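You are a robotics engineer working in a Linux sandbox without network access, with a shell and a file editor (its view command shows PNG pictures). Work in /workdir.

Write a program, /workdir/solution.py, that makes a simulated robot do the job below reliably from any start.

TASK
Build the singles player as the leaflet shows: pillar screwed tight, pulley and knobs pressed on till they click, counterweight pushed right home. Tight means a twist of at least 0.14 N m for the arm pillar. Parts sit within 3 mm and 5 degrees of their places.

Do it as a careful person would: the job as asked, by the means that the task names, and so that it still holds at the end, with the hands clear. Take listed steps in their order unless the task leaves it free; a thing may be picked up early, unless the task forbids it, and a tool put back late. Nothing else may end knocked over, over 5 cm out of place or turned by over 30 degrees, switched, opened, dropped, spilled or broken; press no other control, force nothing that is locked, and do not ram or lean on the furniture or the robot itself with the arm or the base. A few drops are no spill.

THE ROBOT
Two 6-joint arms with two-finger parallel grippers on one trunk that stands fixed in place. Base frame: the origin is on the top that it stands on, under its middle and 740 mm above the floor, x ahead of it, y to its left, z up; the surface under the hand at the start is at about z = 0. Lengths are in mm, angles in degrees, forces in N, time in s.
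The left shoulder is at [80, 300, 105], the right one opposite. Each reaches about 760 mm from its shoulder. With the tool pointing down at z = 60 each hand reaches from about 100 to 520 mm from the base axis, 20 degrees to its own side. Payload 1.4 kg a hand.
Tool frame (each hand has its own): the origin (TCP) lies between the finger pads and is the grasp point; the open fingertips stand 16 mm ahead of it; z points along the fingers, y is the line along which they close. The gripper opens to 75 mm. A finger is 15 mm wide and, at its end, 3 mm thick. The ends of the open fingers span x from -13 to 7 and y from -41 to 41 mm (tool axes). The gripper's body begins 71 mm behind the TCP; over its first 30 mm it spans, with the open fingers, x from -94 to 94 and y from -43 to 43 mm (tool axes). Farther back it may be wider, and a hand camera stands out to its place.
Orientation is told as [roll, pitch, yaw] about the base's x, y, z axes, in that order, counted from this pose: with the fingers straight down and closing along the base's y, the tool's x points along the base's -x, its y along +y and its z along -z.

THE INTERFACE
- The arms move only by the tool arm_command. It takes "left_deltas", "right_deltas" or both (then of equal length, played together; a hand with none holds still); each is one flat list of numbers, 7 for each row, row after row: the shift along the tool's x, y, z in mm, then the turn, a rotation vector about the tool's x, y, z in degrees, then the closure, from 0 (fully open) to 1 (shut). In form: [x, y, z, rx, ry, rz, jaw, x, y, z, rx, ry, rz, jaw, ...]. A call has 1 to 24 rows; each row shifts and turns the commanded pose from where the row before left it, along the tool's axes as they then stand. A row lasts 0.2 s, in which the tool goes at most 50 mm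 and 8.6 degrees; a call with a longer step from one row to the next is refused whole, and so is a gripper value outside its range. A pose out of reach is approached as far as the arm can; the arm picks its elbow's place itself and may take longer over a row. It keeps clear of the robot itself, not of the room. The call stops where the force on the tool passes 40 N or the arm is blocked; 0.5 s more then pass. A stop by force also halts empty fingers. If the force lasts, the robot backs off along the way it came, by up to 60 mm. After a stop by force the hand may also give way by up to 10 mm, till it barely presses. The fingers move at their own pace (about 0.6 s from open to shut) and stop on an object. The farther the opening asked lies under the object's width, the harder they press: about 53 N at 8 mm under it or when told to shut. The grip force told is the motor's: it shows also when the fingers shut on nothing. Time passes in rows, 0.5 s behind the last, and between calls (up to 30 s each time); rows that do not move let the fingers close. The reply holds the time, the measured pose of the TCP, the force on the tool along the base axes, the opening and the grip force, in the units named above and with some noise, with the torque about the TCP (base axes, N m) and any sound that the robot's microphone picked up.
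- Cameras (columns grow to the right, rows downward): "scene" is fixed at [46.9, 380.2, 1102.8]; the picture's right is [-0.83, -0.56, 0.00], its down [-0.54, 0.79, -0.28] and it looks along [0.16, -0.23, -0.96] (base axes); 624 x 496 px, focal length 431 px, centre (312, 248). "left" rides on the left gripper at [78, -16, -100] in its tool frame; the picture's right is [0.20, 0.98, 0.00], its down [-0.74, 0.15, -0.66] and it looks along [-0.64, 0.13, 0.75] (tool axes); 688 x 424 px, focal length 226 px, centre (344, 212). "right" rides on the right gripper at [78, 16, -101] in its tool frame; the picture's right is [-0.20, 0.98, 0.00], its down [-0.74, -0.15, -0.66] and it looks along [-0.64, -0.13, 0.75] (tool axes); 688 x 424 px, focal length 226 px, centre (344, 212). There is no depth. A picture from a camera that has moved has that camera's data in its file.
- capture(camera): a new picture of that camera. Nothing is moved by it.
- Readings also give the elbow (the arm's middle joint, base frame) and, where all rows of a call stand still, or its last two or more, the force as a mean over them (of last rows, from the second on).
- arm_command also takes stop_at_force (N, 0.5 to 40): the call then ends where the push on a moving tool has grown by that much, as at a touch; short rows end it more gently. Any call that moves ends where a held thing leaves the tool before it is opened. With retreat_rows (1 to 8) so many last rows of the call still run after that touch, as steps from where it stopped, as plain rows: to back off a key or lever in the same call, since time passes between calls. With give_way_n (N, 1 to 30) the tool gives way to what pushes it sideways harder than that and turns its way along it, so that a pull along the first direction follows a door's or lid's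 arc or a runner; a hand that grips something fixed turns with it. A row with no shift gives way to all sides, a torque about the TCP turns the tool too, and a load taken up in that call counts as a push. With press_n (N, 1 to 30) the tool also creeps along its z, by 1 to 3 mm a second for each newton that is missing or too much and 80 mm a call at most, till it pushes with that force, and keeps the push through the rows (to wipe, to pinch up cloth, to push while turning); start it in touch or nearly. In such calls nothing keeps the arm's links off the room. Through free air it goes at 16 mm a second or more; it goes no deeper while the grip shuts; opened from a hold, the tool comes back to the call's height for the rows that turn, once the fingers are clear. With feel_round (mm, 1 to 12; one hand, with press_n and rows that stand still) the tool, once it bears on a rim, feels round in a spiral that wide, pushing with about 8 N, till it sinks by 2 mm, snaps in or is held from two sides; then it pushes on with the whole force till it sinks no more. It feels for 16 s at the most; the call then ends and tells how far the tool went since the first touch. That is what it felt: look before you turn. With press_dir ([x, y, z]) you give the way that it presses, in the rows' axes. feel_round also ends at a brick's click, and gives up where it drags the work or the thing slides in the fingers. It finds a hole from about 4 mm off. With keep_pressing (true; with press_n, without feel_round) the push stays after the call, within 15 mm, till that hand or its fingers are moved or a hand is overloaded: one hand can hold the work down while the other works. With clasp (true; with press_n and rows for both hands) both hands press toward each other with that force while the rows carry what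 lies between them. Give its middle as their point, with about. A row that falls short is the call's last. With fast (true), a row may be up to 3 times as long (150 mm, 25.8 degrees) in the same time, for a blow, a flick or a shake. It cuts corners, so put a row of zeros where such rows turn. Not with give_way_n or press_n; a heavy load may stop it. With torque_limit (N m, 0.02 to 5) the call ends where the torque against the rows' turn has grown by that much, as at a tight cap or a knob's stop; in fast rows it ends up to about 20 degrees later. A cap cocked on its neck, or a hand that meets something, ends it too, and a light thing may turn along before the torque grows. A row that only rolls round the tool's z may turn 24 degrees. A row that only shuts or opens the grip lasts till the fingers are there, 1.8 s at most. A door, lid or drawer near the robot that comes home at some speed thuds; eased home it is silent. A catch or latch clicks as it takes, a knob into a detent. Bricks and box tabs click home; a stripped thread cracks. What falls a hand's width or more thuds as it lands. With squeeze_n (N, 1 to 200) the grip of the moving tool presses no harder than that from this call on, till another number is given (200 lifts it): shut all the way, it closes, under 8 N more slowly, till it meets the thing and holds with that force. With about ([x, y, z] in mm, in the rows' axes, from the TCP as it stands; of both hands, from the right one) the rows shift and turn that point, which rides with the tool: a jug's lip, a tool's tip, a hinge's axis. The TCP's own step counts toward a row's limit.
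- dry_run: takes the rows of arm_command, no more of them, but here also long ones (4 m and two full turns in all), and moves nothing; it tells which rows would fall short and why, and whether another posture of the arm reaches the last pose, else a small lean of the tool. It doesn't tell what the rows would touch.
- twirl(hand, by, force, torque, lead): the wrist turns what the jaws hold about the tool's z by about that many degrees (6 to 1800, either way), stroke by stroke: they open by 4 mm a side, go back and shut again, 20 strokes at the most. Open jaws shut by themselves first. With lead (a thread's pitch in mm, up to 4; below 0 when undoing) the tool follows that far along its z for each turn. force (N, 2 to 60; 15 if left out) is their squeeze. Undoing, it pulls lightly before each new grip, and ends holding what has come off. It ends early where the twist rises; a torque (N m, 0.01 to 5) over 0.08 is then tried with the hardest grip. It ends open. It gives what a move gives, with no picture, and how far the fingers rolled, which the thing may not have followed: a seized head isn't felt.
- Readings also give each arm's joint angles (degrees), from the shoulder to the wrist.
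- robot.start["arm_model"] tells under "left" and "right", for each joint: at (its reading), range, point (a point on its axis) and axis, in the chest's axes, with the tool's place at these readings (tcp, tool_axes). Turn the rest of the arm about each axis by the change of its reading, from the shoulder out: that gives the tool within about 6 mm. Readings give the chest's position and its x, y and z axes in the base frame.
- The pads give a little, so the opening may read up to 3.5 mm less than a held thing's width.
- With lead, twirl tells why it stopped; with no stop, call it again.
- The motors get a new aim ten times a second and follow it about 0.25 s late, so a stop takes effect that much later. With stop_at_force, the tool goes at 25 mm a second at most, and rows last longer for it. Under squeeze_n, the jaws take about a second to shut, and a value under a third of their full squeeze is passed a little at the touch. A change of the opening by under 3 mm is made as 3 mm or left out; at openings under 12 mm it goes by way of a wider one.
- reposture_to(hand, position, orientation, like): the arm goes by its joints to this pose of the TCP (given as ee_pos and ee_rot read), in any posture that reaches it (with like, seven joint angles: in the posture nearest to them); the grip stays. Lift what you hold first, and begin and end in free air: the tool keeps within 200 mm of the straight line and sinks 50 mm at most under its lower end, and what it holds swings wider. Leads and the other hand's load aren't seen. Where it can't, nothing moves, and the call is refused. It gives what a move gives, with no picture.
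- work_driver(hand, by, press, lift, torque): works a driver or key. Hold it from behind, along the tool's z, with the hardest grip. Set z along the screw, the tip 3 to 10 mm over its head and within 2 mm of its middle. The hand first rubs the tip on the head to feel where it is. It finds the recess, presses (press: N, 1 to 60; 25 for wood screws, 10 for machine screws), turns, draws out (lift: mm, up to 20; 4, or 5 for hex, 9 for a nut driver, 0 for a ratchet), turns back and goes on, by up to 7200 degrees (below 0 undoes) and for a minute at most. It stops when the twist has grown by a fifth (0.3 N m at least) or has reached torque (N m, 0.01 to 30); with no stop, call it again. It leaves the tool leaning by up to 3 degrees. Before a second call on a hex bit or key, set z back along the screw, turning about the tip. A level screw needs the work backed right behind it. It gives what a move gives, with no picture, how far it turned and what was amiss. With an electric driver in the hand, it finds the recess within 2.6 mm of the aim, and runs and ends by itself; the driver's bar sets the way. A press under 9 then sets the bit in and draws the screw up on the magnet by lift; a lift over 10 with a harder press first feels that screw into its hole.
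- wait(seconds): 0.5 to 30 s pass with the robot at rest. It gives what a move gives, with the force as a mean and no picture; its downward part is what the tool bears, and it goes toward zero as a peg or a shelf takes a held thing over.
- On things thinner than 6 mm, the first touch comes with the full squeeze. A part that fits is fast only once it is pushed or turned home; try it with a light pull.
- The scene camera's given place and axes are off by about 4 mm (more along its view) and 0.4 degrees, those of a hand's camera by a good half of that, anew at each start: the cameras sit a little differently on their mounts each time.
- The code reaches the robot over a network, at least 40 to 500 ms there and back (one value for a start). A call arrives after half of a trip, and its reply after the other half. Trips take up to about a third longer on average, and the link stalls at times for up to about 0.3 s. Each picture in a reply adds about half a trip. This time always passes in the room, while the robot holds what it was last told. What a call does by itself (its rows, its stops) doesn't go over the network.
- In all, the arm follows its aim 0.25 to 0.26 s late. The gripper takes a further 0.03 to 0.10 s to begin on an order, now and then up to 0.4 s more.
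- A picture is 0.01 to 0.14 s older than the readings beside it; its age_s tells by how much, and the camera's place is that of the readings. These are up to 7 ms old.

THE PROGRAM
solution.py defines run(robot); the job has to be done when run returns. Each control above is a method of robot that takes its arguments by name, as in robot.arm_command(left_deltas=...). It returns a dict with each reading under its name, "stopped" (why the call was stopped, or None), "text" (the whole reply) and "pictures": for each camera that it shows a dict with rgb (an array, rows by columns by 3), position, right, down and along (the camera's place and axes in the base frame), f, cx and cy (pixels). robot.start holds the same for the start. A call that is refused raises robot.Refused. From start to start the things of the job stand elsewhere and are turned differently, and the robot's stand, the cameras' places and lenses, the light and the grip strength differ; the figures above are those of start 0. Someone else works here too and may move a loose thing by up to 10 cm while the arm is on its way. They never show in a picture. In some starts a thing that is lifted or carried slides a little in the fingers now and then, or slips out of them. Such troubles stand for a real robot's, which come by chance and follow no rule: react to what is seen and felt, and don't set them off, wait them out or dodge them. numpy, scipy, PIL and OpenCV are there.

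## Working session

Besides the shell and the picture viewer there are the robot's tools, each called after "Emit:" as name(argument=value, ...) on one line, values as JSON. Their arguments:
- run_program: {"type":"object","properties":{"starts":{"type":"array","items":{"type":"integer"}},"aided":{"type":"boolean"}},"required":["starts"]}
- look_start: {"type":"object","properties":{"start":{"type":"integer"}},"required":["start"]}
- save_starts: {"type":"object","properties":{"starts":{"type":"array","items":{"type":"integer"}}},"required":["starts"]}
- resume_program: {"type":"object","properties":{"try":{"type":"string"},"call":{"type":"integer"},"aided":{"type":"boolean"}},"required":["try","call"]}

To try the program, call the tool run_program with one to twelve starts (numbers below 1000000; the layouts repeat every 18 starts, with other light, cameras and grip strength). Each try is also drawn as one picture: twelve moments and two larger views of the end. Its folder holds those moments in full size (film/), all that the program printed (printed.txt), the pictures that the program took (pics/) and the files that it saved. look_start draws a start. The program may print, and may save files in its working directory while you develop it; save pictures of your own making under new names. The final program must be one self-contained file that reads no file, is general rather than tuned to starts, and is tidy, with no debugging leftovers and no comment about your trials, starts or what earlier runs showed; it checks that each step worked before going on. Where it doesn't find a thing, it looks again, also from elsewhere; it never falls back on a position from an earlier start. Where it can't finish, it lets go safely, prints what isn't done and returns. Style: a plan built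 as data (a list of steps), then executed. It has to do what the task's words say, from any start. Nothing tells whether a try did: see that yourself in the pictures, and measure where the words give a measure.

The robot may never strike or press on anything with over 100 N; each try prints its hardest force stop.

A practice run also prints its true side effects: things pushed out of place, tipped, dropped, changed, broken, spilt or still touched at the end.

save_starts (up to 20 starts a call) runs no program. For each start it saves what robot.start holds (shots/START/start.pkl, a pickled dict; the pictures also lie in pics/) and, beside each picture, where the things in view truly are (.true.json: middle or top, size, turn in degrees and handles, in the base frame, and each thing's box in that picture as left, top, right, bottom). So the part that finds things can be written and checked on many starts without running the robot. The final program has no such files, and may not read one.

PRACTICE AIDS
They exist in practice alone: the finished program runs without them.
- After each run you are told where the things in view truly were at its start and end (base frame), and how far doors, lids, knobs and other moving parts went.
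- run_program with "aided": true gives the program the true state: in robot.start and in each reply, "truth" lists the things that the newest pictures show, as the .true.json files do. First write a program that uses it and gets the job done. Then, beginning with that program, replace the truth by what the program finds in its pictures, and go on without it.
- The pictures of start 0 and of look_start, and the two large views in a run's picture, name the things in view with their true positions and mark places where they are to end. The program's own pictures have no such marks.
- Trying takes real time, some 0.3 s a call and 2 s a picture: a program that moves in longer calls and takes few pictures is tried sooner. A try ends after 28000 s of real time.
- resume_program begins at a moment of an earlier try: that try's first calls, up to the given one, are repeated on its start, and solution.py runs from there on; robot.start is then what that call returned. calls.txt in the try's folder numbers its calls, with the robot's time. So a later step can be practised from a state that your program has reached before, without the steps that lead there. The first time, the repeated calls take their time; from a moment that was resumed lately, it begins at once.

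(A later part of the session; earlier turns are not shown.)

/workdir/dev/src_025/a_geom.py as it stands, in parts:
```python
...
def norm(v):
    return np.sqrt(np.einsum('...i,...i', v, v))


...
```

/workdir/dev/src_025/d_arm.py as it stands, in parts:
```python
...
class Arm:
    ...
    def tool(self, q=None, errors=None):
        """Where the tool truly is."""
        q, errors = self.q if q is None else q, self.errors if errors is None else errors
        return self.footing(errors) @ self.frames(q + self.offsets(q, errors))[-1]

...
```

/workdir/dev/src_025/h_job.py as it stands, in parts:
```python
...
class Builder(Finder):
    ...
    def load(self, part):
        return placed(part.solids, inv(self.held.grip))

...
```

```bash
cd /workdir; for s in 111 96 102 103 92 94 100 91 105 106 107 90; do echo "=== $s"; grep -h "stroke" runs/025_start$s/log.txt | tail -4 | cut -c1-130; grep -h "check pillar" runs/025_start$s/log.txt | tail -1 | cut -c1-170; done
```

```text
=== 111
[628 t876] stroke 100 15 0.1 -> 100.0 False
[635 t890] stroke 100 15 0.1 -> 75.0 True
[642 t901] stroke 45 200 0.3 -> 27.5 True  TRUE rel[-0.8 -0.4  0. ] yaw -27.0 tilt 0 plinth [277.0, 135.0] 167.0
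[649 t908] stroke 25 200 0.17 -> 2.5 True  TRUE rel[-0.8 -0.4  0. ] yaw -27.0 tilt 0 plinth [277.0, 135.0] 167.0
[652 t911] check pillar merit [0.86 0.8 ] [ 0.4 -0.1  0.1 -0.3 -0.3  0. ] fast True  TRUE rel[-0.8 -0.4  0. ] yaw -27.0 tilt 0 plinth [277.0, 135.0] 167.0
=== 96
[509 t934] stroke 100 15 0.1 -> 100.0 False
[515 t950] stroke 100 15 0.1 -> 83.33333333333333 True
[522 t965] stroke 45 200 0.3 -> 40.0 False  TRUE rel[-0.2  0.2  0. ] yaw 0.0 tilt 0 plinth [358.0, 32.0] 2.0
[530 t976] stroke 25 200 0.17 -> 7.5 True  TRUE rel[-0.2  0.2  0. ] yaw 0.0 tilt 0 plinth [358.0, 32.0] 2.0
[533 t980] check pillar merit [0.73 0.8 ] [-0.1 -0.1  0.6  0.1  0.6  0. ] fast True  TRUE rel[-0.2  0.2  0. ] yaw 0.0 tilt 0 plinth [358.0, 32.0] 2.0
=== 102
[467 t848] stroke 100 15 0.1 -> 100.0 False
[473 t862] stroke 100 15 0.1 -> 91.66666666666667 True
[480 t876] stroke 45 200 0.3 -> 42.5 False  TRUE rel[-0.3 -0.3  0. ] yaw -175.0 tilt 0 plinth [340.0, 160.0] -90.0
[487 t883] stroke 25 200 0.17 -> 0.0 True  TRUE rel[-0.3 -0.3  0. ] yaw -175.0 tilt 0 plinth [340.0, 160.0] -90.0
[490 t887] check pillar merit [0.82 0.75] [ 0.  -0.3  0.8  0.   0.2  0. ] fast True  TRUE rel[-0.3 -0.3  0. ] yaw -175.0 tilt 0 plinth [340.0, 160.0] -90.0
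=== 103
[472 t852] stroke 100 15 0.1 -> 100.0 False
[477 t864] stroke 100 15 0.1 -> 75.0 True
[484 t876] stroke 45 200 0.3 -> 25.0 True  TRUE rel[-0.6 -0.2  0. ] yaw 36.0 tilt 0 plinth [357.0, 252.0] -11.0
[490 t882] stroke 25 200 0.17 -> 2.5 True  TRUE rel[-0.6 -0.2  0. ] yaw 36.0 tilt 0 plinth [357.0, 252.0] -11.0
[493 t885] check pillar merit [0.69 0.76] [0.3 0.  0.6 0.4 0.6 0. ] fast True  TRUE rel[-0.6 -0.2  0. ] yaw 36.0 tilt 0 plinth [357.0, 252.0] -11.0
=== 92
[521 t789] stroke 100 15 0.1 -> 100.0 False
[526 t801] stroke 100 15 0.1 -> 83.33333333333333 True
[532 t810] stroke 45 200 0.3 -> 17.5 True  TRUE rel[-0.3 -0.3  0. ] yaw -125.0 tilt 0 plinth [290.0, -190.0] -90.0
[539 t817] stroke 25 200 0.17 -> 2.5 True  TRUE rel[-0.3 -0.3  0. ] yaw -124.0 tilt 0 plinth [290.0, -190.0] -90.0
[542 t820] check pillar merit [0.84 0.78] [ 0.1 -0.3  1.3 -0.2  0.3  0. ] fast True  TRUE rel[-0.3 -0.3  0. ] yaw -124.0 tilt 0 plinth [290.0, -190.0] -90.0
=== 94
[520 t789] stroke 100 15 0.1 -> 100.0 False
[526 t801] stroke 100 15 0.1 -> 75.0 True
[536 t813] stroke 45 200 0.3 -> 20.0 True  TRUE rel[-0.6  0.6  0. ] yaw -80.0 tilt 0 plinth [369.0, 141.0] -84.0
[545 t822] stroke 25 200 0.17 -> 2.5 True  TRUE rel[-0.6  0.6  0. ] yaw -80.0 tilt 0 plinth [369.0, 141.0] -84.0
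[548 t826] check pillar merit [0.85 0.8 ] [ 0.  -0.4  0.5  0.   0.3  0. ] fast True  TRUE rel[-0.6  0.6  0. ] yaw -80.0 tilt 0 plinth [369.0, 141.0] -84.0
=== 100
[473 t884] stroke 100 15 0.1 -> 100.0 False
[478 t897] stroke 100 15 0.1 -> 83.33333333333333 True
[484 t905] stroke 45 200 0.3 -> 10.0 True  TRUE rel[-0.2  0.4  0. ] yaw -49.0 tilt 0 plinth [306.0, 195.0] -164.0
[491 t914] stroke 25 200 0.17 -> 2.5 True  TRUE rel[-0.2  0.4  0. ] yaw -49.0 tilt 0 plinth [306.0, 195.0] -164.0
[494 t918] check pillar merit [0.85 0.79] [ 0.1 -0.2  0.  -0.2 -0.2  0. ] fast True  TRUE rel[-0.2  0.4  0. ] yaw -49.0 tilt 0 plinth [306.0, 195.0] -164.0
=== 91
[434 t784] stroke 100 15 0.1 -> 100.0 False
[439 t796] stroke 100 15 0.1 -> 91.66666666666667 True
[446 t806] stroke 45 200 0.3 -> 12.5 True  TRUE rel[ 0.2 -0.9  0. ] yaw 113.0 tilt 0 plinth [360.0, 252.0] 10.0
[452 t812] stroke 25 200 0.17 -> 2.5 True  TRUE rel[ 0.2 -0.9  0. ] yaw 113.0 tilt 0 plinth [360.0, 252.0] 10.0
[455 t816] check pillar merit [0.81 0.85] [-0.1 -0.2  1.1  0.3  0.2  0. ] fast True  TRUE rel[ 0.2 -0.9  0. ] yaw 113.0 tilt 0 plinth [360.0, 252.0] 10.0
=== 105
[455 t674] stroke 100 15 0.1 -> 100.0 False
[460 t685] stroke 100 15 0.1 -> 83.33333333333333 True
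[466 t692] stroke 45 200 0.3 -> 12.5 True  TRUE rel[-1.3 -0.3  0. ] yaw 103.0 tilt 0 plinth [370.0, 135.0] 0.0
[472 t697] stroke 25 200 0.17 -> 2.5 True  TRUE rel[-1.3 -0.3  0. ] yaw 103.0 tilt 0 plinth [370.0, 135.0] 0.0
[475 t700] check pillar merit [0.75 0.77] [0.2 0.1 0.  0.  1.1 0. ] fast True  TRUE rel[-1.3 -0.3  0. ] yaw 103.0 tilt 0 plinth [370.0, 135.0] 0.0
=== 106
[446 t801] stroke 100 15 0.1 -> 100.0 False
[451 t814] stroke 100 15 0.1 -> 66.66666666666667 True
[457 t823] stroke 45 200 0.3 -> 17.5 True  TRUE rel[-0.3 -0.3  0. ] yaw -16.0 tilt 0 plinth [340.0, 260.0] -90.0
[463 t830] stroke 25 200 0.17 -> 2.5 True  TRUE rel[-0.3 -0.3  0. ] yaw -16.0 tilt 0 plinth [340.0, 260.0] -90.0
[466 t834] check pillar merit [0.86 0.83] [-0.1 -0.1  0.4 -0.3  0.2  0. ] fast True  TRUE rel[-0.3 -0.3  0. ] yaw -16.0 tilt 0 plinth [340.0, 260.0] -90.0
=== 107
[438 t764] stroke 100 15 0.1 -> 100.0 False
[443 t776] stroke 100 15 0.1 -> 66.66666666666667 True
[454 t791] stroke 45 200 0.3 -> 22.5 True  TRUE rel[-0.3 -0.3  0. ] yaw -58.0 tilt 0 plinth [290.0, 110.0] -90.0
[462 t799] stroke 25 200 0.17 -> 0.0 True  TRUE rel[-0.3 -0.3  0. ] yaw -58.0 tilt 0 plinth [290.0, 110.0] -90.0
[465 t803] check pillar merit [0.83 0.77] [ 0.2 -0.4  0.9 -0.1  0.2  0. ] fast True  TRUE rel[-0.3 -0.3  0. ] yaw -58.0 tilt 0 plinth [290.0, 110.0] -90.0
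=== 90
[426 t765] stroke 100 15 0.1 -> 100.0 False
[431 t776] stroke 100 15 0.1 -> 75.0 True
[438 t783] stroke 45 200 0.3 -> 5.0 True  TRUE rel[-0.3 -0.3  0. ] yaw -38.0 tilt 0 plinth [340.0, 160.0] -90.0
[445 t791] stroke 25 200 0.17 -> 5.0 True  TRUE rel[-0.3 -0.3  0. ] yaw -44.0 tilt 0 plinth [340.0, 160.0] -90.0
[448 t794] check pillar merit [0.85 0.85] [-0.1 -0.1  0.5  0.   0.   0. ] fast True  TRUE rel[-0.3 -0.3  0. ] yaw -44.0 tilt 0 plinth [340.0, 160.0] -90.0
```

```bash
cd /workdir; sed -n 228,262p runs/025_start102/log.txt | cut -c1-250; python3 - <<'E'
import re
for s in [111,96,102,103,92,94,100,91,105,106,107,90]:
    last={}
    for l in open(f'/workdir/runs/025_start{s}/log.txt'):
        if l.startswith('== checkpoint'): k=int(l.split()[-1])
        m=re.search(r'check (\w+) .*TRUE rel\[(.*?)\]',l)
        if m: last[k]=(m[1][:4],[float(x) for x in m[2].split()])
    print(s,' '.join(f'{n} {(v[0]**2+v[1]**2)**.5:.1f}/{v[2]:.1f}' for n,v in last.values()))
E
```

```text
[685 t1192]   seat sup [0.75] [ 0.6  2.   1.9 -0.1 -0.1 -0.5]
    [686] creep 13.5 True short 13.7 lateral [ 0.3 -0.5 -0.3] rot [ 0.1  0.4 -0.2]
[687 t1194]   held sup 0.77 111 slid [ 0.6 -0.7 -2.   0.   0.   0. ]  TRUE rel[ 1.2 -2.7 13. ] yaw -173.0 tilt 1
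[687 t1194]   seat sup [0.74] [ 1.9  5.2  2.2 -0.1  0.  -0.8]
    [698] creep 6.5 False short 7.8 lateral [-0.2  1.2  0.2] rot [ 0.5 -0.1 -0.3]
   [700] arm_command press_n=8 feel_round=9 : the right tool went since the first touch: [3.5, 5.4, -4.7] | stopped in row 3 (right hand): it sank and bears again, or is held from two sides; the commanded pose is now the measured one | STOPPED stoppe
    [702] push 4 short 5.6 miss [-10.7   4.5   2.8  -0.3  -1.1   0.3] f [-2.9, -7.2, -0.8]
[702 t1217] enter 5.6 of 9
    [710] push 30 short -10.8 miss [ 1.5 12.5 19.5  0.  -0.1 -0.1] f [-0.3, -2.1, 20.8]
[713 t1232]   held sup 0.47 102 slid [-2.   0.2 -0.4  0.   0.   0. ]  TRUE rel[-15.8  -1.7  35. ] yaw 167.0 tilt 57
[713 t1232]   seat sup [0.75] [-1.4 -3.4  1.  -0.2 -0.2  0.2]
    [722] creep 13.5 True short 11.7 lateral [ 0.7 -0.2 -0.7] rot [ 0.2 -0.2  0.1]
[723 t1243]   held sup 0.46 100 slid [-2.7  0.4  0.6  0.   0.   0. ]  TRUE rel[ 8.2 -5.7 15. ] yaw 165.0 tilt 60
[723 t1243]   seat sup [0.75] [ 1.2  2.8  1.7 -0.1 -0.1  0. ]
    [727] creep 6.5 True short 4.5 lateral [ 0.9  0.5 -0.9] rot [ 0.7  0.1 -0.1]
    [729] push 4 short 1.7 miss [ 0.2  1.5 -1.9 -0.2 -0.1  0. ] f [1.4, 6.0, 3.5]
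[729 t1250] enter 1.7 of 9
    [738] push 30 short -13.8 miss [20.6  6.7  5.2 -0.3  0.8 -0.2] f [-0.8, -0.6, 24.0]
[742 t1267]   seat sup [0.77] [ 0.6  0.6  1.6 -0.2 -0.1  0.2]
[742 t1267] check knob merit [0.57 0.47] [  0.8   1.  -10.6   0.7  -0.7   0. ] fast False  TRUE rel[ 20.2 -12.7  -1. ] yaw 176.0 tilt 0 plinth [341.0, 160.0] -90.0
[753 t1283]   seat sup [0.71] [-0.4 -0.8 -0.2  0.   0.2  0.4]
[753 t1283] check knob merit [0.05 0.17] GONE fast False  TRUE rel[ 20.2 -12.7  -1. ] yaw 176.0 tilt 0 plinth [341.0, 160.0] -90.0
[753 t1283] TROUBLE speed knob the speed knob is not in its place
[771 t1318] find speed knob 4 0.78 [242. 251.  55.] 0  TRUE rel[ 20.2 -12.7  -1. ] yaw 176.0 tilt 0
[773 t1318] plan speed knob left final cost [0.1 0. ] q [ 16. -14. 130.  58.  91.   1.] [  9. -12. 128.  58.  90.  -6.]
[782 t1337] study knob merit [0.84 0.76] change [0.4 1.8 0.  0.  0.  0. ] at [242. 253.  55.] 0  TRUE rel[ 20.2 -12.7  -1. ] yaw 176.0 tilt 0
[785 t1342] grasp left lean 7 width -1.8 miss [ 1.1 -0.8  1.7 -0.1  0.4  0.1]
[787 t1343]   held sup 0.79 111 slid [-0.7  0.5 -0.5  0.   0.   0. ] 
[790 t1346]   held sup 0.77 111 slid [-0.5  0.5 -0.9  0.   0.   0. ]  TRUE rel[ 2.2  1.3 22. ] yaw 176.0 tilt 0
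[790 t1346]   seat sup [0.72] [-0.8 -1.   0.  -0.1  0.   0.8]
    [794] creep 13.5 True short 13.3 lateral [-0.3 -0.2  0. ] rot [0.1 1.2 0.4]
[795 t1351]   held sup 0.71 110 slid [-0.4  0.5 -1.1  0.   0.1  0. ]  TRUE rel[ 0.2 -0.7 13. ] yaw 175.0 tilt 1
[795 t1351]   seat sup [0.7] [-0.4 -0.7  0.3  0.  -0.1  0.8]
    [801] creep 6.5 True short 5.9 lateral [0.1 0.2 0. ] rot [-0.1  0.2 -0.1]
    [804] push 4 short 0.7 miss [-0.6  0.3  0.  -0.1  0.   0. ] f [-2.9, 0.4, 11.1]
111 bear 0.4/0.0 hub 0.4/0.0 pull 0.5/0.0 whee 0.4/0.4 plat 1.2/0.0 adap 0.5/-0.2 pill 0.9/0.0 rest 0.7/0.0 arm 0.4/0.0 coun 0.7/-0.2 knob 0.9/0.0 knob 0.9/0.0
96 bear 0.4/0.0 hub 0.4/0.0 pull 0.3/0.0 whee 0.4/0.4 plat 0.8/0.0 adap 0.4/-0.2 pill 0.3/0.0 rest 0.6/0.0 arm 1.1/0.0 coun 0.7/0.5 knob 0.5/0.0 knob 0.2/0.0
102 bear 0.1/0.0 hub 0.1/0.0 pull 0.4/0.0 whee 0.2/0.4 plat 1.1/0.0 adap 0.1/-0.2 pill 0.4/0.0 rest 0.4/0.0 arm 0.9/0.0 coun 0.3/1.0 knob 0.1/0.0 knob 0.4/0.0
103 bear 0.5/0.0 hub 0.6/0.0 pull 1.3/0.0 whee 1.4/0.4 plat 1.6/0.0 adap 0.6/-0.2 pill 0.6/0.0 rest 0.8/0.0 arm 0.4/0.0 coun 0.4/0.5 knob 0.2/0.0 knob 0.9/0.0
92 bear 0.1/0.0 hub 0.1/0.0 pull 0.4/0.0 whee 0.2/0.4 plat 1.1/0.0 adap 0.1/-0.2 pill 0.4/0.0 rest 0.4/0.0 arm 0.9/0.0 coun 1.3/0.0 knob 0.1/0.0 knob 0.4/0.0
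94 bear 0.4/0.0 hub 0.4/0.0 pull 1.0/0.0 whee 0.6/0.4 plat 0.4/0.0 adap 0.6/-0.2 pill 0.8/0.0 rest 1.7/0.0 arm 0.4/0.0 coun 1.0/1.0 knob 1.1/0.0 knob 0.7/0.0
100 bear 0.6/0.0 hub 0.4/0.0 pull 0.3/0.0 whee 0.4/0.4 plat 0.6/0.0 adap 0.6/-0.2 pill 0.4/0.0 rest 0.4/0.0 arm 0.8/0.0 coun 0.6/-0.3 knob 0.7/0.0 knob 0.1/0.0
91 bear 0.7/1.0 hub 0.7/0.0 pull 0.6/0.0 whee 0.5/0.4 plat 0.7/0.0 adap 0.7/-0.2 pill 0.9/0.0 rest 1.0/0.0 arm 0.9/0.0 coun 0.4/-0.1 knob 1.4/0.0 knob 0.7/0.0
105 bear 1.4/0.0 hub 1.1/0.0 pull 1.6/0.0 whee 1.6/0.4 plat 1.4/0.0 adap 1.4/-0.2 pill 1.3/0.0 rest 1.1/0.0 arm 0.9/0.0 coun 1.3/0.0 knob 0.1/0.0 knob 1.4/0.0
106 bear 0.1/0.0 hub 0.1/0.0 pull 0.4/0.0 whee 0.2/0.4 plat 0.1/0.0 adap 0.1/-0.2 pill 0.4/0.0 rest 0.4/0.0 arm 0.9/0.0 coun 1.3/0.0 knob 0.1/0.0 knob 0.4/0.0
107 bear 0.1/0.0 hub 0.1/0.0 pull 0.4/0.0 whee 0.2/0.4 plat 1.1/0.0 adap 0.1/-0.2 pill 0.4/0.0 rest 0.4/0.0 arm 0.3/0.0 coun 0.3/0.0 knob 0.1/0.0 knob 0.4/0.0
90 bear 0.1/1.0 hub 0.1/1.0 pull 0.4/0.0 whee 0.2/0.4 plat 1.1/0.0 adap 0.9/-0.2 pill 0.4/0.0 rest 0.4/0.0 arm 0.3/0.0 coun 1.3/0.0 knob 0.9/0.0 knob 0.4/0.0
```

View /workdir/runs/025_start96/film.png

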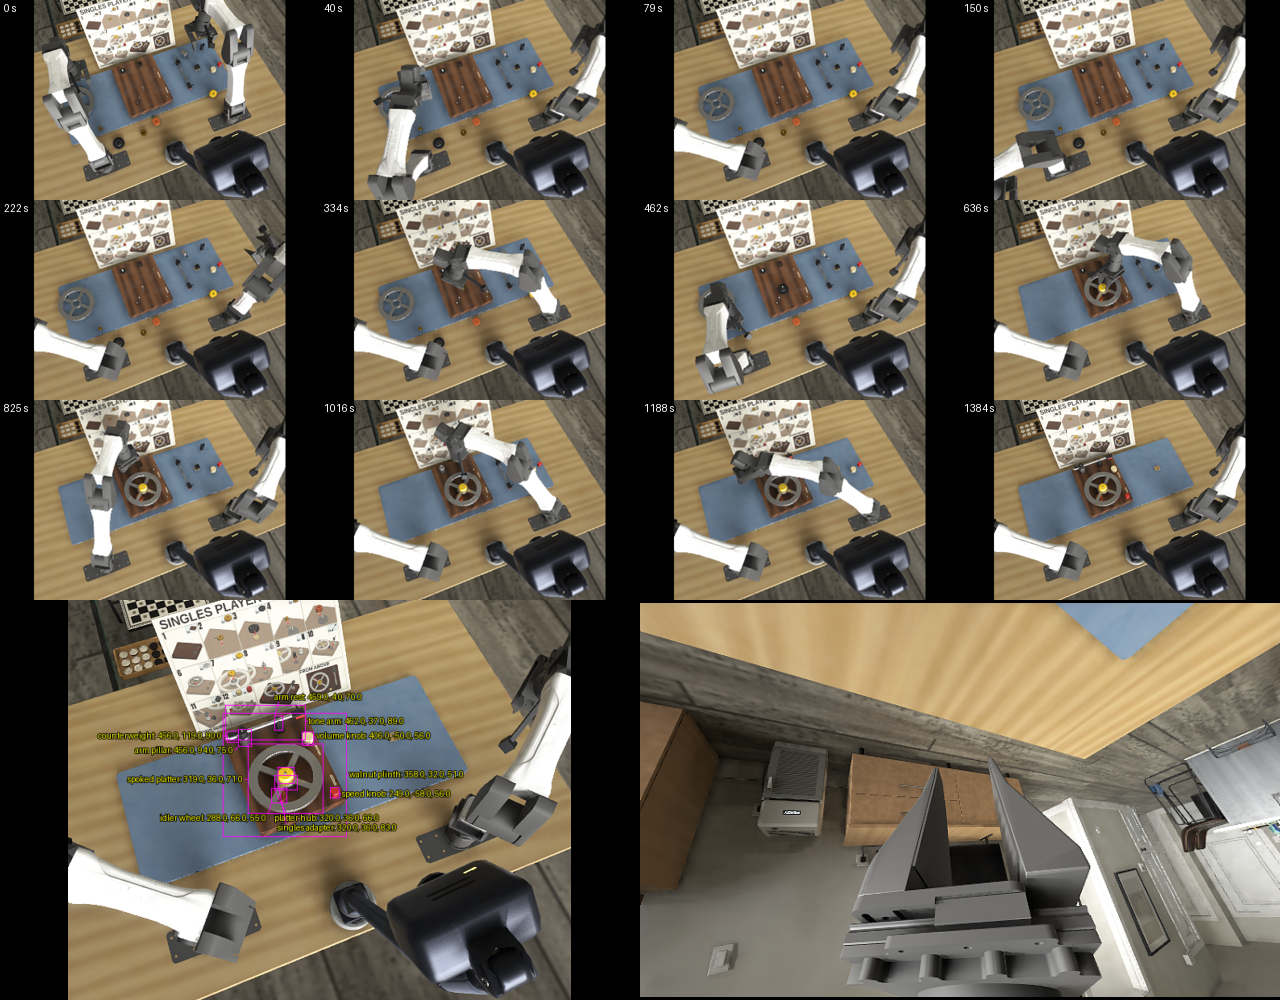

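```bash
cd /workdir; sed -n 218,229p runs/025_start102/log.txt | cut -c1-200; ls runs/025_start102/pics | tail -45 | grep png | tr '\n' ' '; cat dev/why.py dev/pv.py
```

```text
   [666] arm_command : heard: snap
    [666] push 30 short -1.7 miss [ 3.7  3.4  4.5  0.  -0.1  0. ] f [1.0, 0.0, 21.6] snap
[670 t1166]   seat sup [0.75] [ 0.   0.6  0.9 -0.4 -0.3 -0.3]
[670 t1166] check knob merit [0.83 0.8 ] [ 0.6 -0.4  0.  -0.6  0.3  0. ] fast False  TRUE rel[0.  0.1 0. ] yaw 169.0 tilt 0 plinth [340.0, 160.0] -90.0
== checkpoint 670: built 11
[671 t1166] plan speed knob right final cost [0.6 0.6] q [ 29.   5. 126.  30. 131.  71.] [75. 43. 65. 23. 99. 13.]
[675 t1175] study knob merit [0.86 0.79] change [ 2.2 -4.7  0.   0.   0.   0. ] at [ 393. -228.   17.] 0  TRUE [392.0, -223.0, 17.0] yaw 83.0 tilt 0
[679 t1181] grasp right lean 45 width -1.8 miss [ 0.7  0.4 -0.2  0.3 -0.2  0.1]
[681 t1183]   held sup 0.8 111 slid [ 0.3 -1.1 -1.3  0.   0.   0. ] 
[685 t1192]   held sup 0.75 111 slid [ 0.4 -0.7 -1.7  0.   0.   0. ]  TRUE rel[ 1.2 -1.7 12. ] yaw -173.0 tilt 1
[685 t1192]   seat sup [0.75] [ 0.6  2.   1.9 -0.1 -0.1 -0.5]
    [686] creep 13.5 True short 13.7 lateral [ 0.3 -0.5 -0.3] rot [ 0.1  0.4 -0.2]
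675_right.png 681_right.png 684_right.png 693_right.png 723_right.png 728_right.png 734_right.png 738_right.png 740_right.png 767_right.png 777_right.png 796_right.png 807_left.png 813_left.png 816_left.png 820_left.png 826_right.png 834_left.png 837_left.png 842_left.png 845_left.png 850_left.png 868_left.png from pv import *
def cell(run,n=None):
    f='/workdir/runs/'+run;d=_pk_load(f) if 0 else __import__('pickle').load(open(f+'/data.pkl','rb'))
    class F:
        start=__import__('pickle').load(open('/workdir/shots/0/start.pkl','rb'))
        class Refused(Exception): pass
        def dry_run(**k): raise F.Refused
    spy=Spy(F);c=spy.restore(f,n or max(d['cks']),Builder);return c,d
if __name__=='__main__':
  for run in sys.argv[1:]:
    c,d=cell(run);st=PLAN[len(c.built)];P=Planner(c,st);X=c.loose[st.part]
    print(run,st.part.name,'seatings',len(P.seatings()),'takings',len(P.takings(X)),X[:3,3],angle_between(X[:3,2],UP),'dry runs',sum(l[0]=='dry_run' for l in d['log']))
import sys;sys.path.insert(0,'/workdir/dev')
from solh import *
def views_of(folder):
    """{call: view with the calibrated pose}, truth after each call"""
    f='/workdir/runs/'+folder;R=Replay(f,_pk_load(f)['n0']);d=_pk_load(f)
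    class F: start=__import__('pickle').load(open('/workdir/shots/0/start.pkl','rb'));Refused=Exception
    spy=Spy(F);c=spy.restore(f,min(d['cks']),Cell);T=dict(spy.truth);out={}
    for i,(n,k,r,p) in enumerate(d['log']):
        for t in r.get('truth') or []: T[t['name']]=t
        if 't' in r:
            for a in c.arms: a.take(r)
        if n=='capture' and k['camera']!='scene':
            arm=c.arms[k['camera']=='right'];out[i+1+d['n0']]=(arm,arm.q,arm.width,R.files[i],p[k['camera']],dict(T),c.other(arm).q)
    def get(n):
        arm,q,w,file,p,T,q2=out[n];rgb=cv2.imread(file)[...,::-1].copy();v=View(dict(p,rgb=rgb));v.names=arm.camera.colour_names(v);v.arm,v.q,v.width,v.truth=arm,q,w,T;v.beside=sum(c.other(arm).body(q2),[]);arm.aim_view(v);return v
    return c,get,out,d
def _pk_load(f): return __import__('pickle').load(open(f+'/data.pkl','rb'))
def tile(v,solids,centre,half=45,sc=5,draw=True):
    u=v.pixels(centre[None])[0].round().astype(int);o=u-half
    im=cv2.resize(np.pad(v.rgb[...,::-1],((200,200),(200,200),(0,0)))[o[1]+200:o[1]+200+2*half,o[0]+200:o[0]+200+2*half],None,fx=sc,fy=sc,interpolation=cv2.INTER_CUBIC)
    if draw:
        P=np.vstack([s.edges(v.eye)[0] for s in solids]);P=P[v.sees(P,(),solids)]
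        for x,y in (v.pixels(P)-o+.5)*sc-.5: cv2.circle(im,(int(round(x)),int(round(y))),1,(0,255,0),-1)
    return im
def sheet(ims,n=4):
    h=max(i.shape[0] for i in ims);w=max(i.shape[1] for i in ims)
    ims=[np.pad(i,((0,h-i.shape[0]),(0,w-i.shape[1]),(0,0))) for i in ims];ims+=[0*ims[0]]*(-len(ims)%n)
    cv2.imwrite('/workdir/dev/v.png',np.vstack([np.hstack(ims[i:i+n]) for i in range(0,len(ims),n)]))
def seat_of(v,c,part):
    f=fit([v],PLINTH,c.plinth,(5,5,4,1,1,1.5));return f.pose@PLAN[PARTS.index(part)].seat
```

```bash
cd /workdir; python3 - <<'E'
import re,glob,numpy as np
rows=[]
for f in sorted(glob.glob('runs/02[345]_start*/log.txt')):
    L=open(f).read().split('\n');part=None
    for i,l in enumerate(L):
        m=re.search(r'\] plan (\w+ \w+|\w+) (left|right)',l)
        if m: part=m[1]
        m=re.search(r'push (\d+) short (\S+) miss \[(.*?)\] f \[(.*?)\](.*)',l)
        if m and m[1]!='3':
            v=np.array(m[3].split(),float);s=float(m[2]);F=int(m[1])
            rows.append((f[5:8]+f[14:-8],part,F,s,v[:3],m[5],l))
# after the light push
out=[]
for r in rows:
    if r[2]==4:
        n=np.linalg.norm(r[4]);along=min(n,abs(r[3]-1));out.append((np.sqrt(n*n-along*along),r))
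out.sort(key=lambda t:-t[0]);print(len(out))
for lat,r in out[:25]: print(round(lat,1),r[0],r[1],r[6].strip()[:110])
out=[]
for r in rows:
    if r[2]>4:
        n=np.linalg.norm(r[4]);along=min(n,abs(r[3]-.2*r[2]*.8));out.append((np.sqrt(n*n-along*along),r))
out.sort(key=lambda t:-t[0]);print(len(out))
for lat,r in out[:25]: print(round(lat,1),r[0],r[1],r[6].strip()[:120])
E
```

```text
426
23.3 02367 volume knob [1464] push 4 short 39.4 miss [ 17.9  15.2 -38.3  -0.7   2.9  -1.4] f [3.2, 6.1, 23.8]
13.9 02367 volume knob [1261] push 4 short 40.3 miss [-14.7 -10.7 -37.5   1.   -0.7   0.1] f [-3.5, -1.4, 12.6]
13.2 02367 volume knob [1392] push 4 short 40.8 miss [-11.1  -8.6 -39.5   1.    0.1  -0.1] f [1.9, 0.4, 17.2]
13.0 02367 volume knob [1408] push 4 short 40.5 miss [ -9.9  -8.9 -39.4   1.   -0.1  -0.1] f [3.1, 0.0, 20.1]
11.0 025102 speed knob [702] push 4 short 5.6 miss [-10.7   4.5   2.8  -0.3  -1.1   0.3] f [-2.9, -7.2, -0.8]
10.0 02367 volume knob [1428] push 4 short 41.2 miss [ -6.3  -6.6 -40.4   1.1   0.1  -0.3] f [2.9, -0.1, 21.9]
9.8 02367 volume knob [1346] push 4 short 41.2 miss [-13.8   0.9 -39.    0.5  -0.5  -0.1] f [1.8, -2.3, 24.7]
9.6 02367 volume knob [1314] push 4 short 41.1 miss [-15.2  -3.1 -38.2   0.8  -0.5   0.2] f [1.5, -1.4, 19.5]
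9.4 02367 volume knob [1296] push 4 short 40.9 miss [-13.3  -6.1 -38.3   0.7  -0.6  -0.2] f [2.5, -2.1, 19.4]
9.4 02367 volume knob [1330] push 4 short 39.9 miss [-14.1  -2.1 -37.4   0.9   0.    0.2] f [2.4, 0.5, 23.8]
9.0 02367 volume knob [1280] push 4 short 40.4 miss [-12.5  -5.  -38.1   1.2  -0.7  -0.1] f [1.2, -1.7, 16.4]
8.8 02367 volume knob [1448] push 4 short 40.4 miss [ -2.9   2.2 -40.2   1.1   1.2  -0.5] f [3.2, 3.6, 22.9]
6.4 02493 singles adapter [422] push 4 short 10.2 miss [-6.6 -2.  -8.8  0.  -0.3 -0.2] f [-0.5, 1.2, 7.2]
6.2 02493 singles adapter [764] push 4 short 14.2 miss [ -8.1   0.4 -12.1  -0.1  -0.5   0.3] f [-1.5, 1.8, 10.0]
6.1 02358 brass bearing [123] push 4 short 42.6 miss [ -5.3  -1.1 -41.7   0.   -0.2   0. ] f [1.1, 0.5, 8.5]
6.1 025105 brass bearing [149] push 4 short 39.7 miss [ -4.6   0.5 -38.9   0.1  -0.9  -0.2] f [-1.2, -0.7, 8.6]
6.0 025111 brass bearing [184] push 4 short 40.5 miss [ -9.9  -0.7 -38.7  -0.2  -0.8   0. ] f [-0.5, 0.0, 9.5]
5.8 02591 brass bearing [138] push 4 short 41.6 miss [  0.7   0.3 -41.   -0.2  -0.4  -0.2] f [-0.5, -1.7, 9.7]
5.7 02365 brass bearing [203] push 4 short 39.8 miss [  1.1  -0.2 -39.2  -0.8   0.    0.1] f [0.9, -3.4, 10.6]
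5.7 02493 singles adapter [714] push 4 short 15.6 miss [ -6.5  -2.7 -14.   -0.2  -0.1   0.1] f [2.0, 0.6, 12.3]
5.7 02493 singles adapter [494] push 4 short 15.2 miss [ -6.4  -2.8 -13.6   0.   -0.3   0.1] f [2.0, 0.3, 12.3]
5.5 02473 brass bearing [137] push 4 short 40.4 miss [ -5.5   0.5 -39.4   0.2  -0.8   0. ] f [1.3, -1.4, 13.3]
5.5 025102 brass bearing [147] push 4 short 40.6 miss [ -5.4   0.9 -39.6   0.2  -0.7   0.1] f [-0.7, 0.1, 11.3]
5.4 02478 brass bearing [112] push 4 short 40.5 miss [ -5.3  -1.2 -39.5  -0.2  -0.3   0.1] f [-0.8, 2.2, 8.9]
5.4 02361 brass bearing [160] push 4 short 40.2 miss [ -5.4   0.1 -39.2  -0.1  -0.5   0.1] f [3.1, -3.9, 10.9]
203
17.2 025102 speed knob [710] push 30 short -10.8 miss [ 1.5 12.5 19.5  0.  -0.1 -0.1] f [-0.3, -2.1, 20.8]
12.3 025102 speed knob [738] push 30 short -13.8 miss [20.6  6.7  5.2 -0.3  0.8 -0.2] f [-0.8, -0.6, 24.0]
8.8 02366 speed knob [1405] push 30 short -10.4 miss [13.3  7.5  8.7  0.   0.2 -0.3] f [0.6, -0.3, 25.6] snap
8.7 02358 speed knob [1622] push 30 short -1.2 miss [10.4 -1.4 -1.5  0.1 -0.5 -0.1] f [-1.1, 1.3, 20.6] snap
8.3 02596 brass bearing [153] push 30 short -4.2 miss [ 7.5  5.   8.3 -0.3  0.3 -0.3] f [0.4, -1.9, 30.5]
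6.4 02590 brass bearing [150] push 30 short -0.5 miss [-2.3 -5.4  5.9  0.2  0.   0.5] f [2.5, -4.2, 33.2]
5.9 025111 motor pulley [275] push 30 short -4.7 miss [-10.4  -1.4   3.9   1.8  -3.5   2.4] f [5.1, 1.3, 39.0]
5.6 025106 brass bearing [155] push 30 short 0.3 miss [ 5.5 -0.7  4.6  0.  -0.3 -0.1] f [0.8, 0.4, 29.3]
5.6 02474 brass bearing [196] push 30 short -0.8 miss [-1.  -3.9  6.8  0.4  0.   0.2] f [2.4, 1.1, 36.6]
5.5 02592 brass bearing [154] push 30 short -1.3 miss [-0.2 -3.9  7.2 -0.2 -0.2  0.1] f [2.6, 1.6, 38.9]
5.4 02489 brass bearing [171] push 30 short -3.7 miss [ 9.8 -0.9  2.1  0.1  0.8  0. ] f [-3.9, -4.1, 20.8]
5.4 02367 spoked platter [301] push 12 short 5.6 miss [ 2.5  4.5 -4.  -0.2 -1.1 -0.2] f [-2.5, -0.3, 15.4]
5.4 025103 brass bearing [183] push 30 short -0.4 miss [ 4.7  0.4  5.8 -0.1 -0.3 -0.2] f [-3.3, -1.5, 34.6]
5.4 02360 brass bearing [133] push 30 short -1.8 miss [ 4.3 -2.2  7.   0.1 -0.1  0. ] f [2.7, -0.7, 32.5]
5.3 02592 brass bearing [173] push 30 short -1.4 miss [ 6.1  1.2  5.3  0.1 -0.4  0.4] f [-0.1, -0.8, 33.3]
5.2 025105 brass bearing [161] push 30 short -1.9 miss [ 4.4 -2.3  6.9  0.1  0.1  0.1] f [-1.6, 2.1, 28.9]
5.1 025111 brass bearing [196] push 30 short -0.6 miss [ 5.1 -2.   5.   0.1 -0.2  0. ] f [0.8, 0.4, 33.8]
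5.0 02483 brass bearing [206] push 30 short -0.2 miss [-1.3 -3.7  5.9  0.4 -0.1 -0.1] f [0.6, -0.2, 32.5]
5.0 02361 brass bearing [171] push 30 short -3.4 miss [ 4.5 -2.2  8.2  0.   0.1  0.2] f [-0.9, 0.6, 27.0]
5.0 02488 brass bearing [172] push 30 short 0.3 miss [ 4.7 -0.3  4.8  0.1  0.2  0.1] f [0.7, 2.3, 34.6]
4.9 025107 brass bearing [149] push 30 short 1.0 miss [ 5.2  0.6  3.3 -0.2  0.  -0.1] f [0.2, -2.1, 34.2]
4.8 02364 brass bearing [151] push 30 short 0.0 miss [ 3.9  1.9  5.2 -0.1  0.   0. ] f [-1.0, -0.7, 31.2]
4.8 02493 motor pulley [219] push 30 short -3.1 miss [-8.6 -1.5  3.   1.4 -3.4  1.6] f [6.0, -2.8, 34.5]
4.8 02591 brass bearing [151] push 30 short -0.5 miss [-0.4 -3.1  6.4  0.2 -0.1  0.2] f [2.3, -0.2, 32.8]
4.7 02476 brass bearing [135] push 30 short 0.4 miss [ 4.2 -1.1  4.8  0.2 -0.3  0.2] f [1.5, -0.6, 28.7]
```

```bash
cd /workdir; python3 - <<'E'
import cv2,numpy as np
ims=[cv2.imread(f'runs/025_start102/pics/{n}_right.png') for n in (738,740,767,777)]
cv2.imwrite('dev/v.png',np.vstack([np.hstack(ims[:2]),np.hstack(ims[2:])]))
E
```

```text
(no output)
```

View /workdir/dev/v.png

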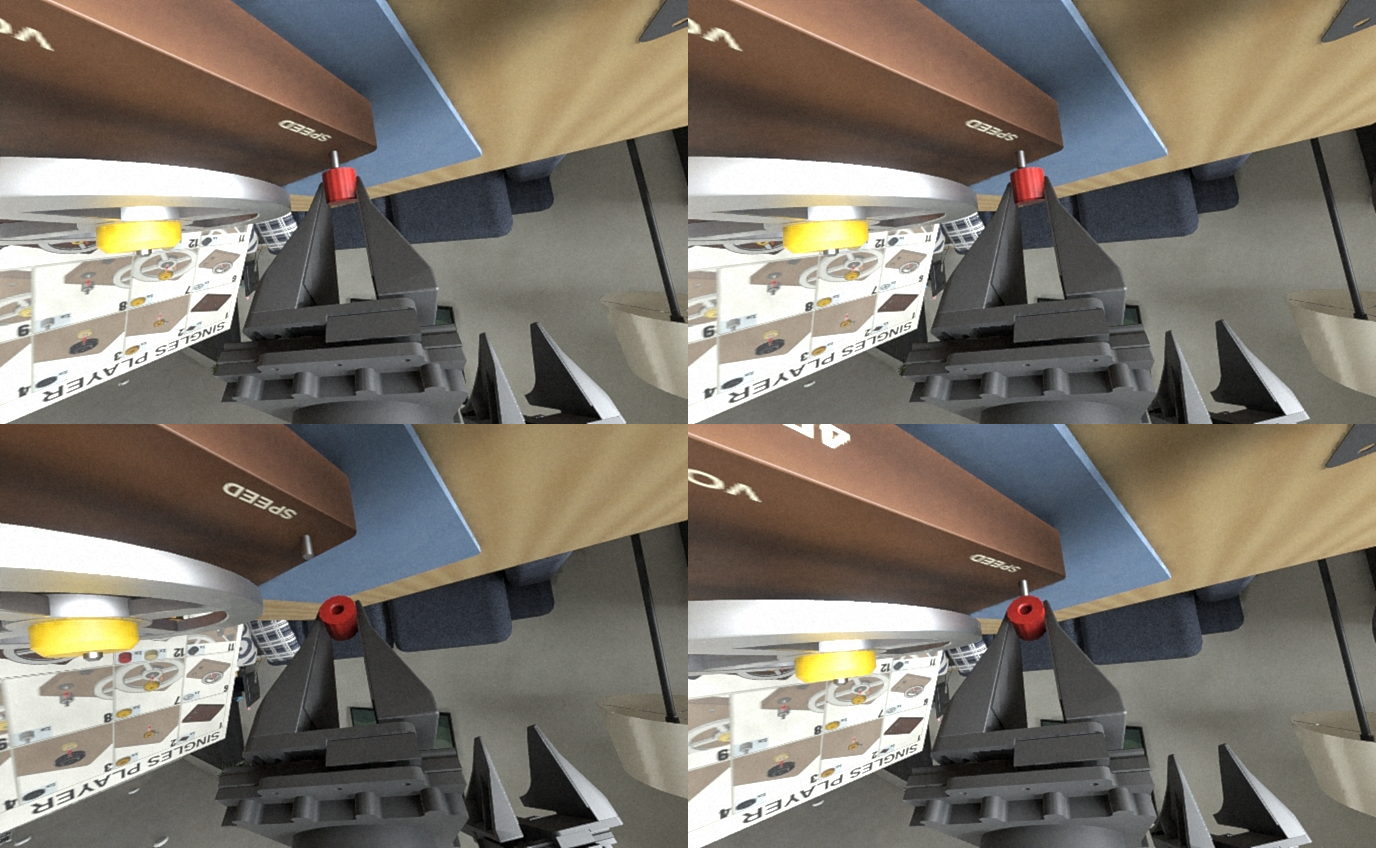

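```bash
cd /workdir; export OMP_NUM_THREADS=1; cat > dev/gz.py <<'E'
from pv import *
import glob,pickle,collections
class F0:
    start=pickle.load(open('/workdir/shots/0/start.pkl','rb'));Refused=Exception
c=Builder(F0);rows=[]
for f in sorted(glob.glob(sys.argv[1] if len(sys.argv)>1 else '/workdir/runs/02[345]_start*/log.txt')):
    L=open(f).read().split('\n')
    for i,l in enumerate(L):
        m=re.search(r'\] plan (.*?) (left|right) final cost \[(.*?)\] q \[(.*?)\] \[(.*?)\]',l)
        if not m: continue
        seg=[]
        for k in L[i+1:]:
            if '] plan ' in k or k.startswith('==') or ' check ' in k or 'TROUBLE' in k: break
            seg.append(k)
        en=sum(' enter ' in k for k in seg)
        if not en: continue
        arm=c.arms[m[2]=='right'];q=np.array(m[5].split(),float);T=arm.tool(q);d=(T@arm.mount)[:3,3]-T[:3,3]
        el=np.degrees(np.arcsin(d[2]/norm(d)))
        tr=[k for k in seg if 'held' in k and 'rel[' in k]
        lat=np.nan
        if len(tr)>1: lat=norm(np.array(re.search(r'rel\[(.*?)\]',tr[1])[1].split(),float)[:2])
        rows.append((el,m[1],en,sum('feel_round' in k for k in seg),lat,f.split('/')[-2],q[2]))
for lo,hi in ((-20,12),(12,20),(20,30),(30,42),(42,55),(55,70),(70,91)):
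    R=[r for r in rows if lo<=r[0]<hi and 'weight' not in r[1]]
    if R: print(lo,hi,len(R),'retries',sum(r[2]>1 for r in R),'felt',sum(r[3]>0 for r in R),'lat',np.nanmean([r[4] for r in R]).round(1),dict(collections.Counter(r[1].split()[-1] for r in R)))
for r in rows:
    if r[2]>1: print(round(r[0]),*r[1:4],r[5:])
E
cd dev; python3 gz.py
```

```text
-20 12 11 retries 1 felt 4 lat 2.1 {'pillar': 1, 'knob': 4, 'rest': 5, 'pulley': 1}
12 20 11 retries 1 felt 6 lat 2.4 {'knob': 7, 'arm': 2, 'rest': 1, 'bearing': 1}
20 30 33 retries 0 felt 12 lat 2.3 {'platter': 4, 'rest': 8, 'knob': 14, 'arm': 6, 'wheel': 1}
30 42 128 retries 4 felt 32 lat 1.6 {'rest': 16, 'knob': 26, 'wheel': 12, 'bearing': 7, 'hub': 8, 'pulley': 8, 'platter': 19, 'adapter': 13, 'arm': 15, 'pillar': 4}
42 55 154 retries 5 felt 36 lat 1.4 {'bearing': 25, 'hub': 21, 'pulley': 25, 'wheel': 23, 'platter': 10, 'rest': 3, 'knob': 17, 'pillar': 12, 'adapter': 15, 'arm': 3}
55 70 10 retries 0 felt 1 lat 1.1 {'adapter': 2, 'arm': 1, 'hub': 6, 'bearing': 1}
70 91 19 retries 0 felt 4 lat 1.5 {'adapter': 4, 'pillar': 13, 'pulley': 2}
50 idler wheel 2 1 ('023_start58', np.float64(96.0))
18 speed knob 2 2 ('023_start58', np.float64(54.0))
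46 volume knob 6 6 ('023_start62', np.float64(89.0))
45 tone arm 2 0 ('023_start65', np.float64(125.0))
43 idler wheel 2 1 ('023_start66', np.float64(100.0))
39 volume knob 6 6 ('023_start67', np.float64(86.0))
45 volume knob 5 6 ('023_start67', np.float64(83.0))
46 counterweight 5 0 ('024_start76', np.float64(63.0))
39 volume knob 5 4 ('024_start76', np.float64(65.0))
40 speed knob 4 4 ('024_start83', np.float64(74.0))
36 counterweight 5 0 ('024_start84', np.float64(58.0))
4 speed knob 2 1 ('025_start102', np.float64(65.0))
37 volume knob 4 4 ('025_start90', np.float64(63.0))
32 counterweight 5 0 ('025_start94', np.float64(68.0))
19 counterweight 5 0 ('025_start96', np.float64(61.0))
```

```bash
cd /workdir; awk '/plan volume knob/{f=1} f{print} /built 11/{if(f)exit}' runs/025_start90/log.txt | cut -c1-190 | head -70
```

```text
[571 t980] plan volume knob right final cost [0.  0.1] q [ 16.  -8. 133.  40.  92.   1.] [65. 39. 63. 63. 92.  5.]
[580 t995] study knob merit [0.84 0.82] change [ 0.2 -0.6  0.   0.   0.   0. ] at [ 289. -238.   17.] 0  TRUE [287.0, -237.0, 17.0] yaw 62.0 tilt 0
[583 t1000] grasp right lean 15 width -1.6 miss [ 1.  -0.8  0.1  0.   0.1  0.3]
[585 t1002]   held sup 0.79 140 slid [ 0.3 -0.3  0.1  0.   0.   0. ] 
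[589 t1009]   held sup 0.82 140 slid [ 0.3 -0.3  0.1  0.   0.   0. ]  TRUE rel[-2.  -1.9 23. ] yaw 107.0 tilt 0
[589 t1009]   seat sup [0.6] [ 4.5  1.1 -0.4  0.3  0.7  1.9]
    [592] creep 13.5 True short 13.6 lateral [0.1 0.3 0. ] rot [ 0.1  0.  -0.5]
[593 t1013]   held sup 0.79 140 slid [ 0.3 -0.2 -0.1  0.   0.   0. ]  TRUE rel[ 3.  -1.9 13. ] yaw 108.0 tilt 1
[593 t1013]   seat sup [0.62] [ 0.7  2.2 -0.6  0.2  0.6 -0.3]
    [601] creep 6.5 False short 10.8 lateral [ 0.8  0.2 -0.2] rot [ 0.5 -0.2 -0.1]
   [603] arm_command press_n=8 feel_round=9 : the right tool went since the first touch: [0.8, 0.1, -0.4]
    [606] push 4 short 10.1 miss [-2.5  2.8 -9.1  0.  -1.   0. ] f [-0.9, -4.1, 6.7]
[606 t1045] enter 10.1 of 9
[609 t1048]   held sup 0.79 139 slid [ 0.5 -0.2 -0.4  0.   0.   0. ]  TRUE rel[ 4.   1.1 15. ] yaw 107.0 tilt 2
[609 t1048]   seat sup [0.63] [-0.7  0.  -0.9  0.3  0.5 -0.2]
    [611] creep 13.5 True short 10.8 lateral [-0.1 -0.2  0. ] rot [0.1 0.4 0. ]
[612 t1051]   held sup 0.77 141 slid [ 0.6 -0.1 -0.5  0.   0.1  0. ]  TRUE rel[ 3.   1.1 10. ] yaw 107.0 tilt 0
[612 t1051]   seat sup [0.63] [-0.8  0.2 -1.   0.3  0.5 -0.3]
    [615] creep 6.5 False short 10.8 lateral [0.1 0.1 0. ] rot [ 0.1  0.4 -0.1]
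   [617] arm_command press_n=8 feel_round=9 : the right tool went since the first touch: [0.9, 0.7, -0.3]
    [620] push 4 short 10.5 miss [-3.3  0.3 -9.3  0.1 -0.6 -0.1] f [-0.3, -2.8, 8.1]
[620 t1077] enter 10.5 of 9
[623 t1080]   held sup 0.76 140 slid [ 0.6 -0.2 -0.5  0.   0.1  0. ]  TRUE rel[ 3.   1.1 13. ] yaw 107.0 tilt 1
[623 t1080]   seat sup [0.64] [-1.2  0.3 -0.7  0.2  0.4 -0.6]
    [627] creep 13.5 True short 14.0 lateral [ 0.4 -0.6 -0.1] rot [0.9 0.7 0. ]
[628 t1084]   held sup 0.76 140 slid [ 0.6 -0.2 -0.6  0.   0.1  0. ]  TRUE rel[ 3.   3.1 13. ] yaw 107.0 tilt 1
[628 t1084]   seat sup [0.63] [-1.   0.7 -1.2  0.4  0.5 -0.5]
    [638] creep 6.5 False short 11.0 lateral [-0.4  0.   0.1] rot [1.  0.9 0. ]
   [640] arm_command press_n=8 feel_round=9 : the right tool went since the first touch: [0.9, 0.7, -0.2]
    [643] push 4 short 11.1 miss [-4.3  0.8 -9.6 -0.1 -0.3 -0.2] f [-0.8, -0.8, 7.6]
[643 t1118] enter 11.1 of 9
[646 t1120]   held sup 0.78 141 slid [ 0.6 -0.1 -0.6  0.   0.1  0. ]  TRUE rel[ 3.   3.1 12. ] yaw 107.0 tilt 1
[646 t1120]   seat sup [0.64] [-1.5  0.3 -0.9  0.2  0.5 -0.4]
    [652] creep 13.5 False short 16.3 lateral [-0.1  0.6  0. ] rot [ 1.   0.1 -0.2]
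[653 t1127]   held sup 0.76 140 slid [ 0.6 -0.2 -0.6  0.   0.1  0. ]  TRUE rel[ 3.  -0.9 15. ] yaw 107.0 tilt 1
[653 t1127]   seat sup [0.64] [-1.4 -0.2 -0.4  0.2  0.4 -0.6]
    [660] creep 6.5 False short 10.5 lateral [-0.9  0.2  0.2] rot [ 0.9 -0.1 -0.1]
   [662] arm_command press_n=8 feel_round=9 : the right tool went since the first touch: [0.3, 1.4, -8.8] | stopped in row 3 (right hand): it sank and bears again, or is held from two sides;
    [665] push 4 short 1.0 miss [-3.1 -0.7  0.4  0.6 -0.4 -0.3] f [-4.3, -5.7, 2.4]
[665 t1145] enter 1.0 of 9
   [669] arm_command : heard: snap
    [669] push 30 short 0.4 miss [-1.8  0.3  2.3  0.4 -0.2 -0.2] f [1.3, 1.2, 16.9] snap
[673 t1155]   seat sup [0.68] [-2.4  0.7 -0.5  0.   0.2 -1.1]
[673 t1155] check knob merit [0.66 0.86] [-1.  -1.2  1.4 -0.4 -0.3  0. ] fast False  TRUE rel[ 0.  -0.9  0. ] yaw 107.0 tilt 0 plinth [341.0, 161.0] -90.0
== checkpoint 673: built 11
```

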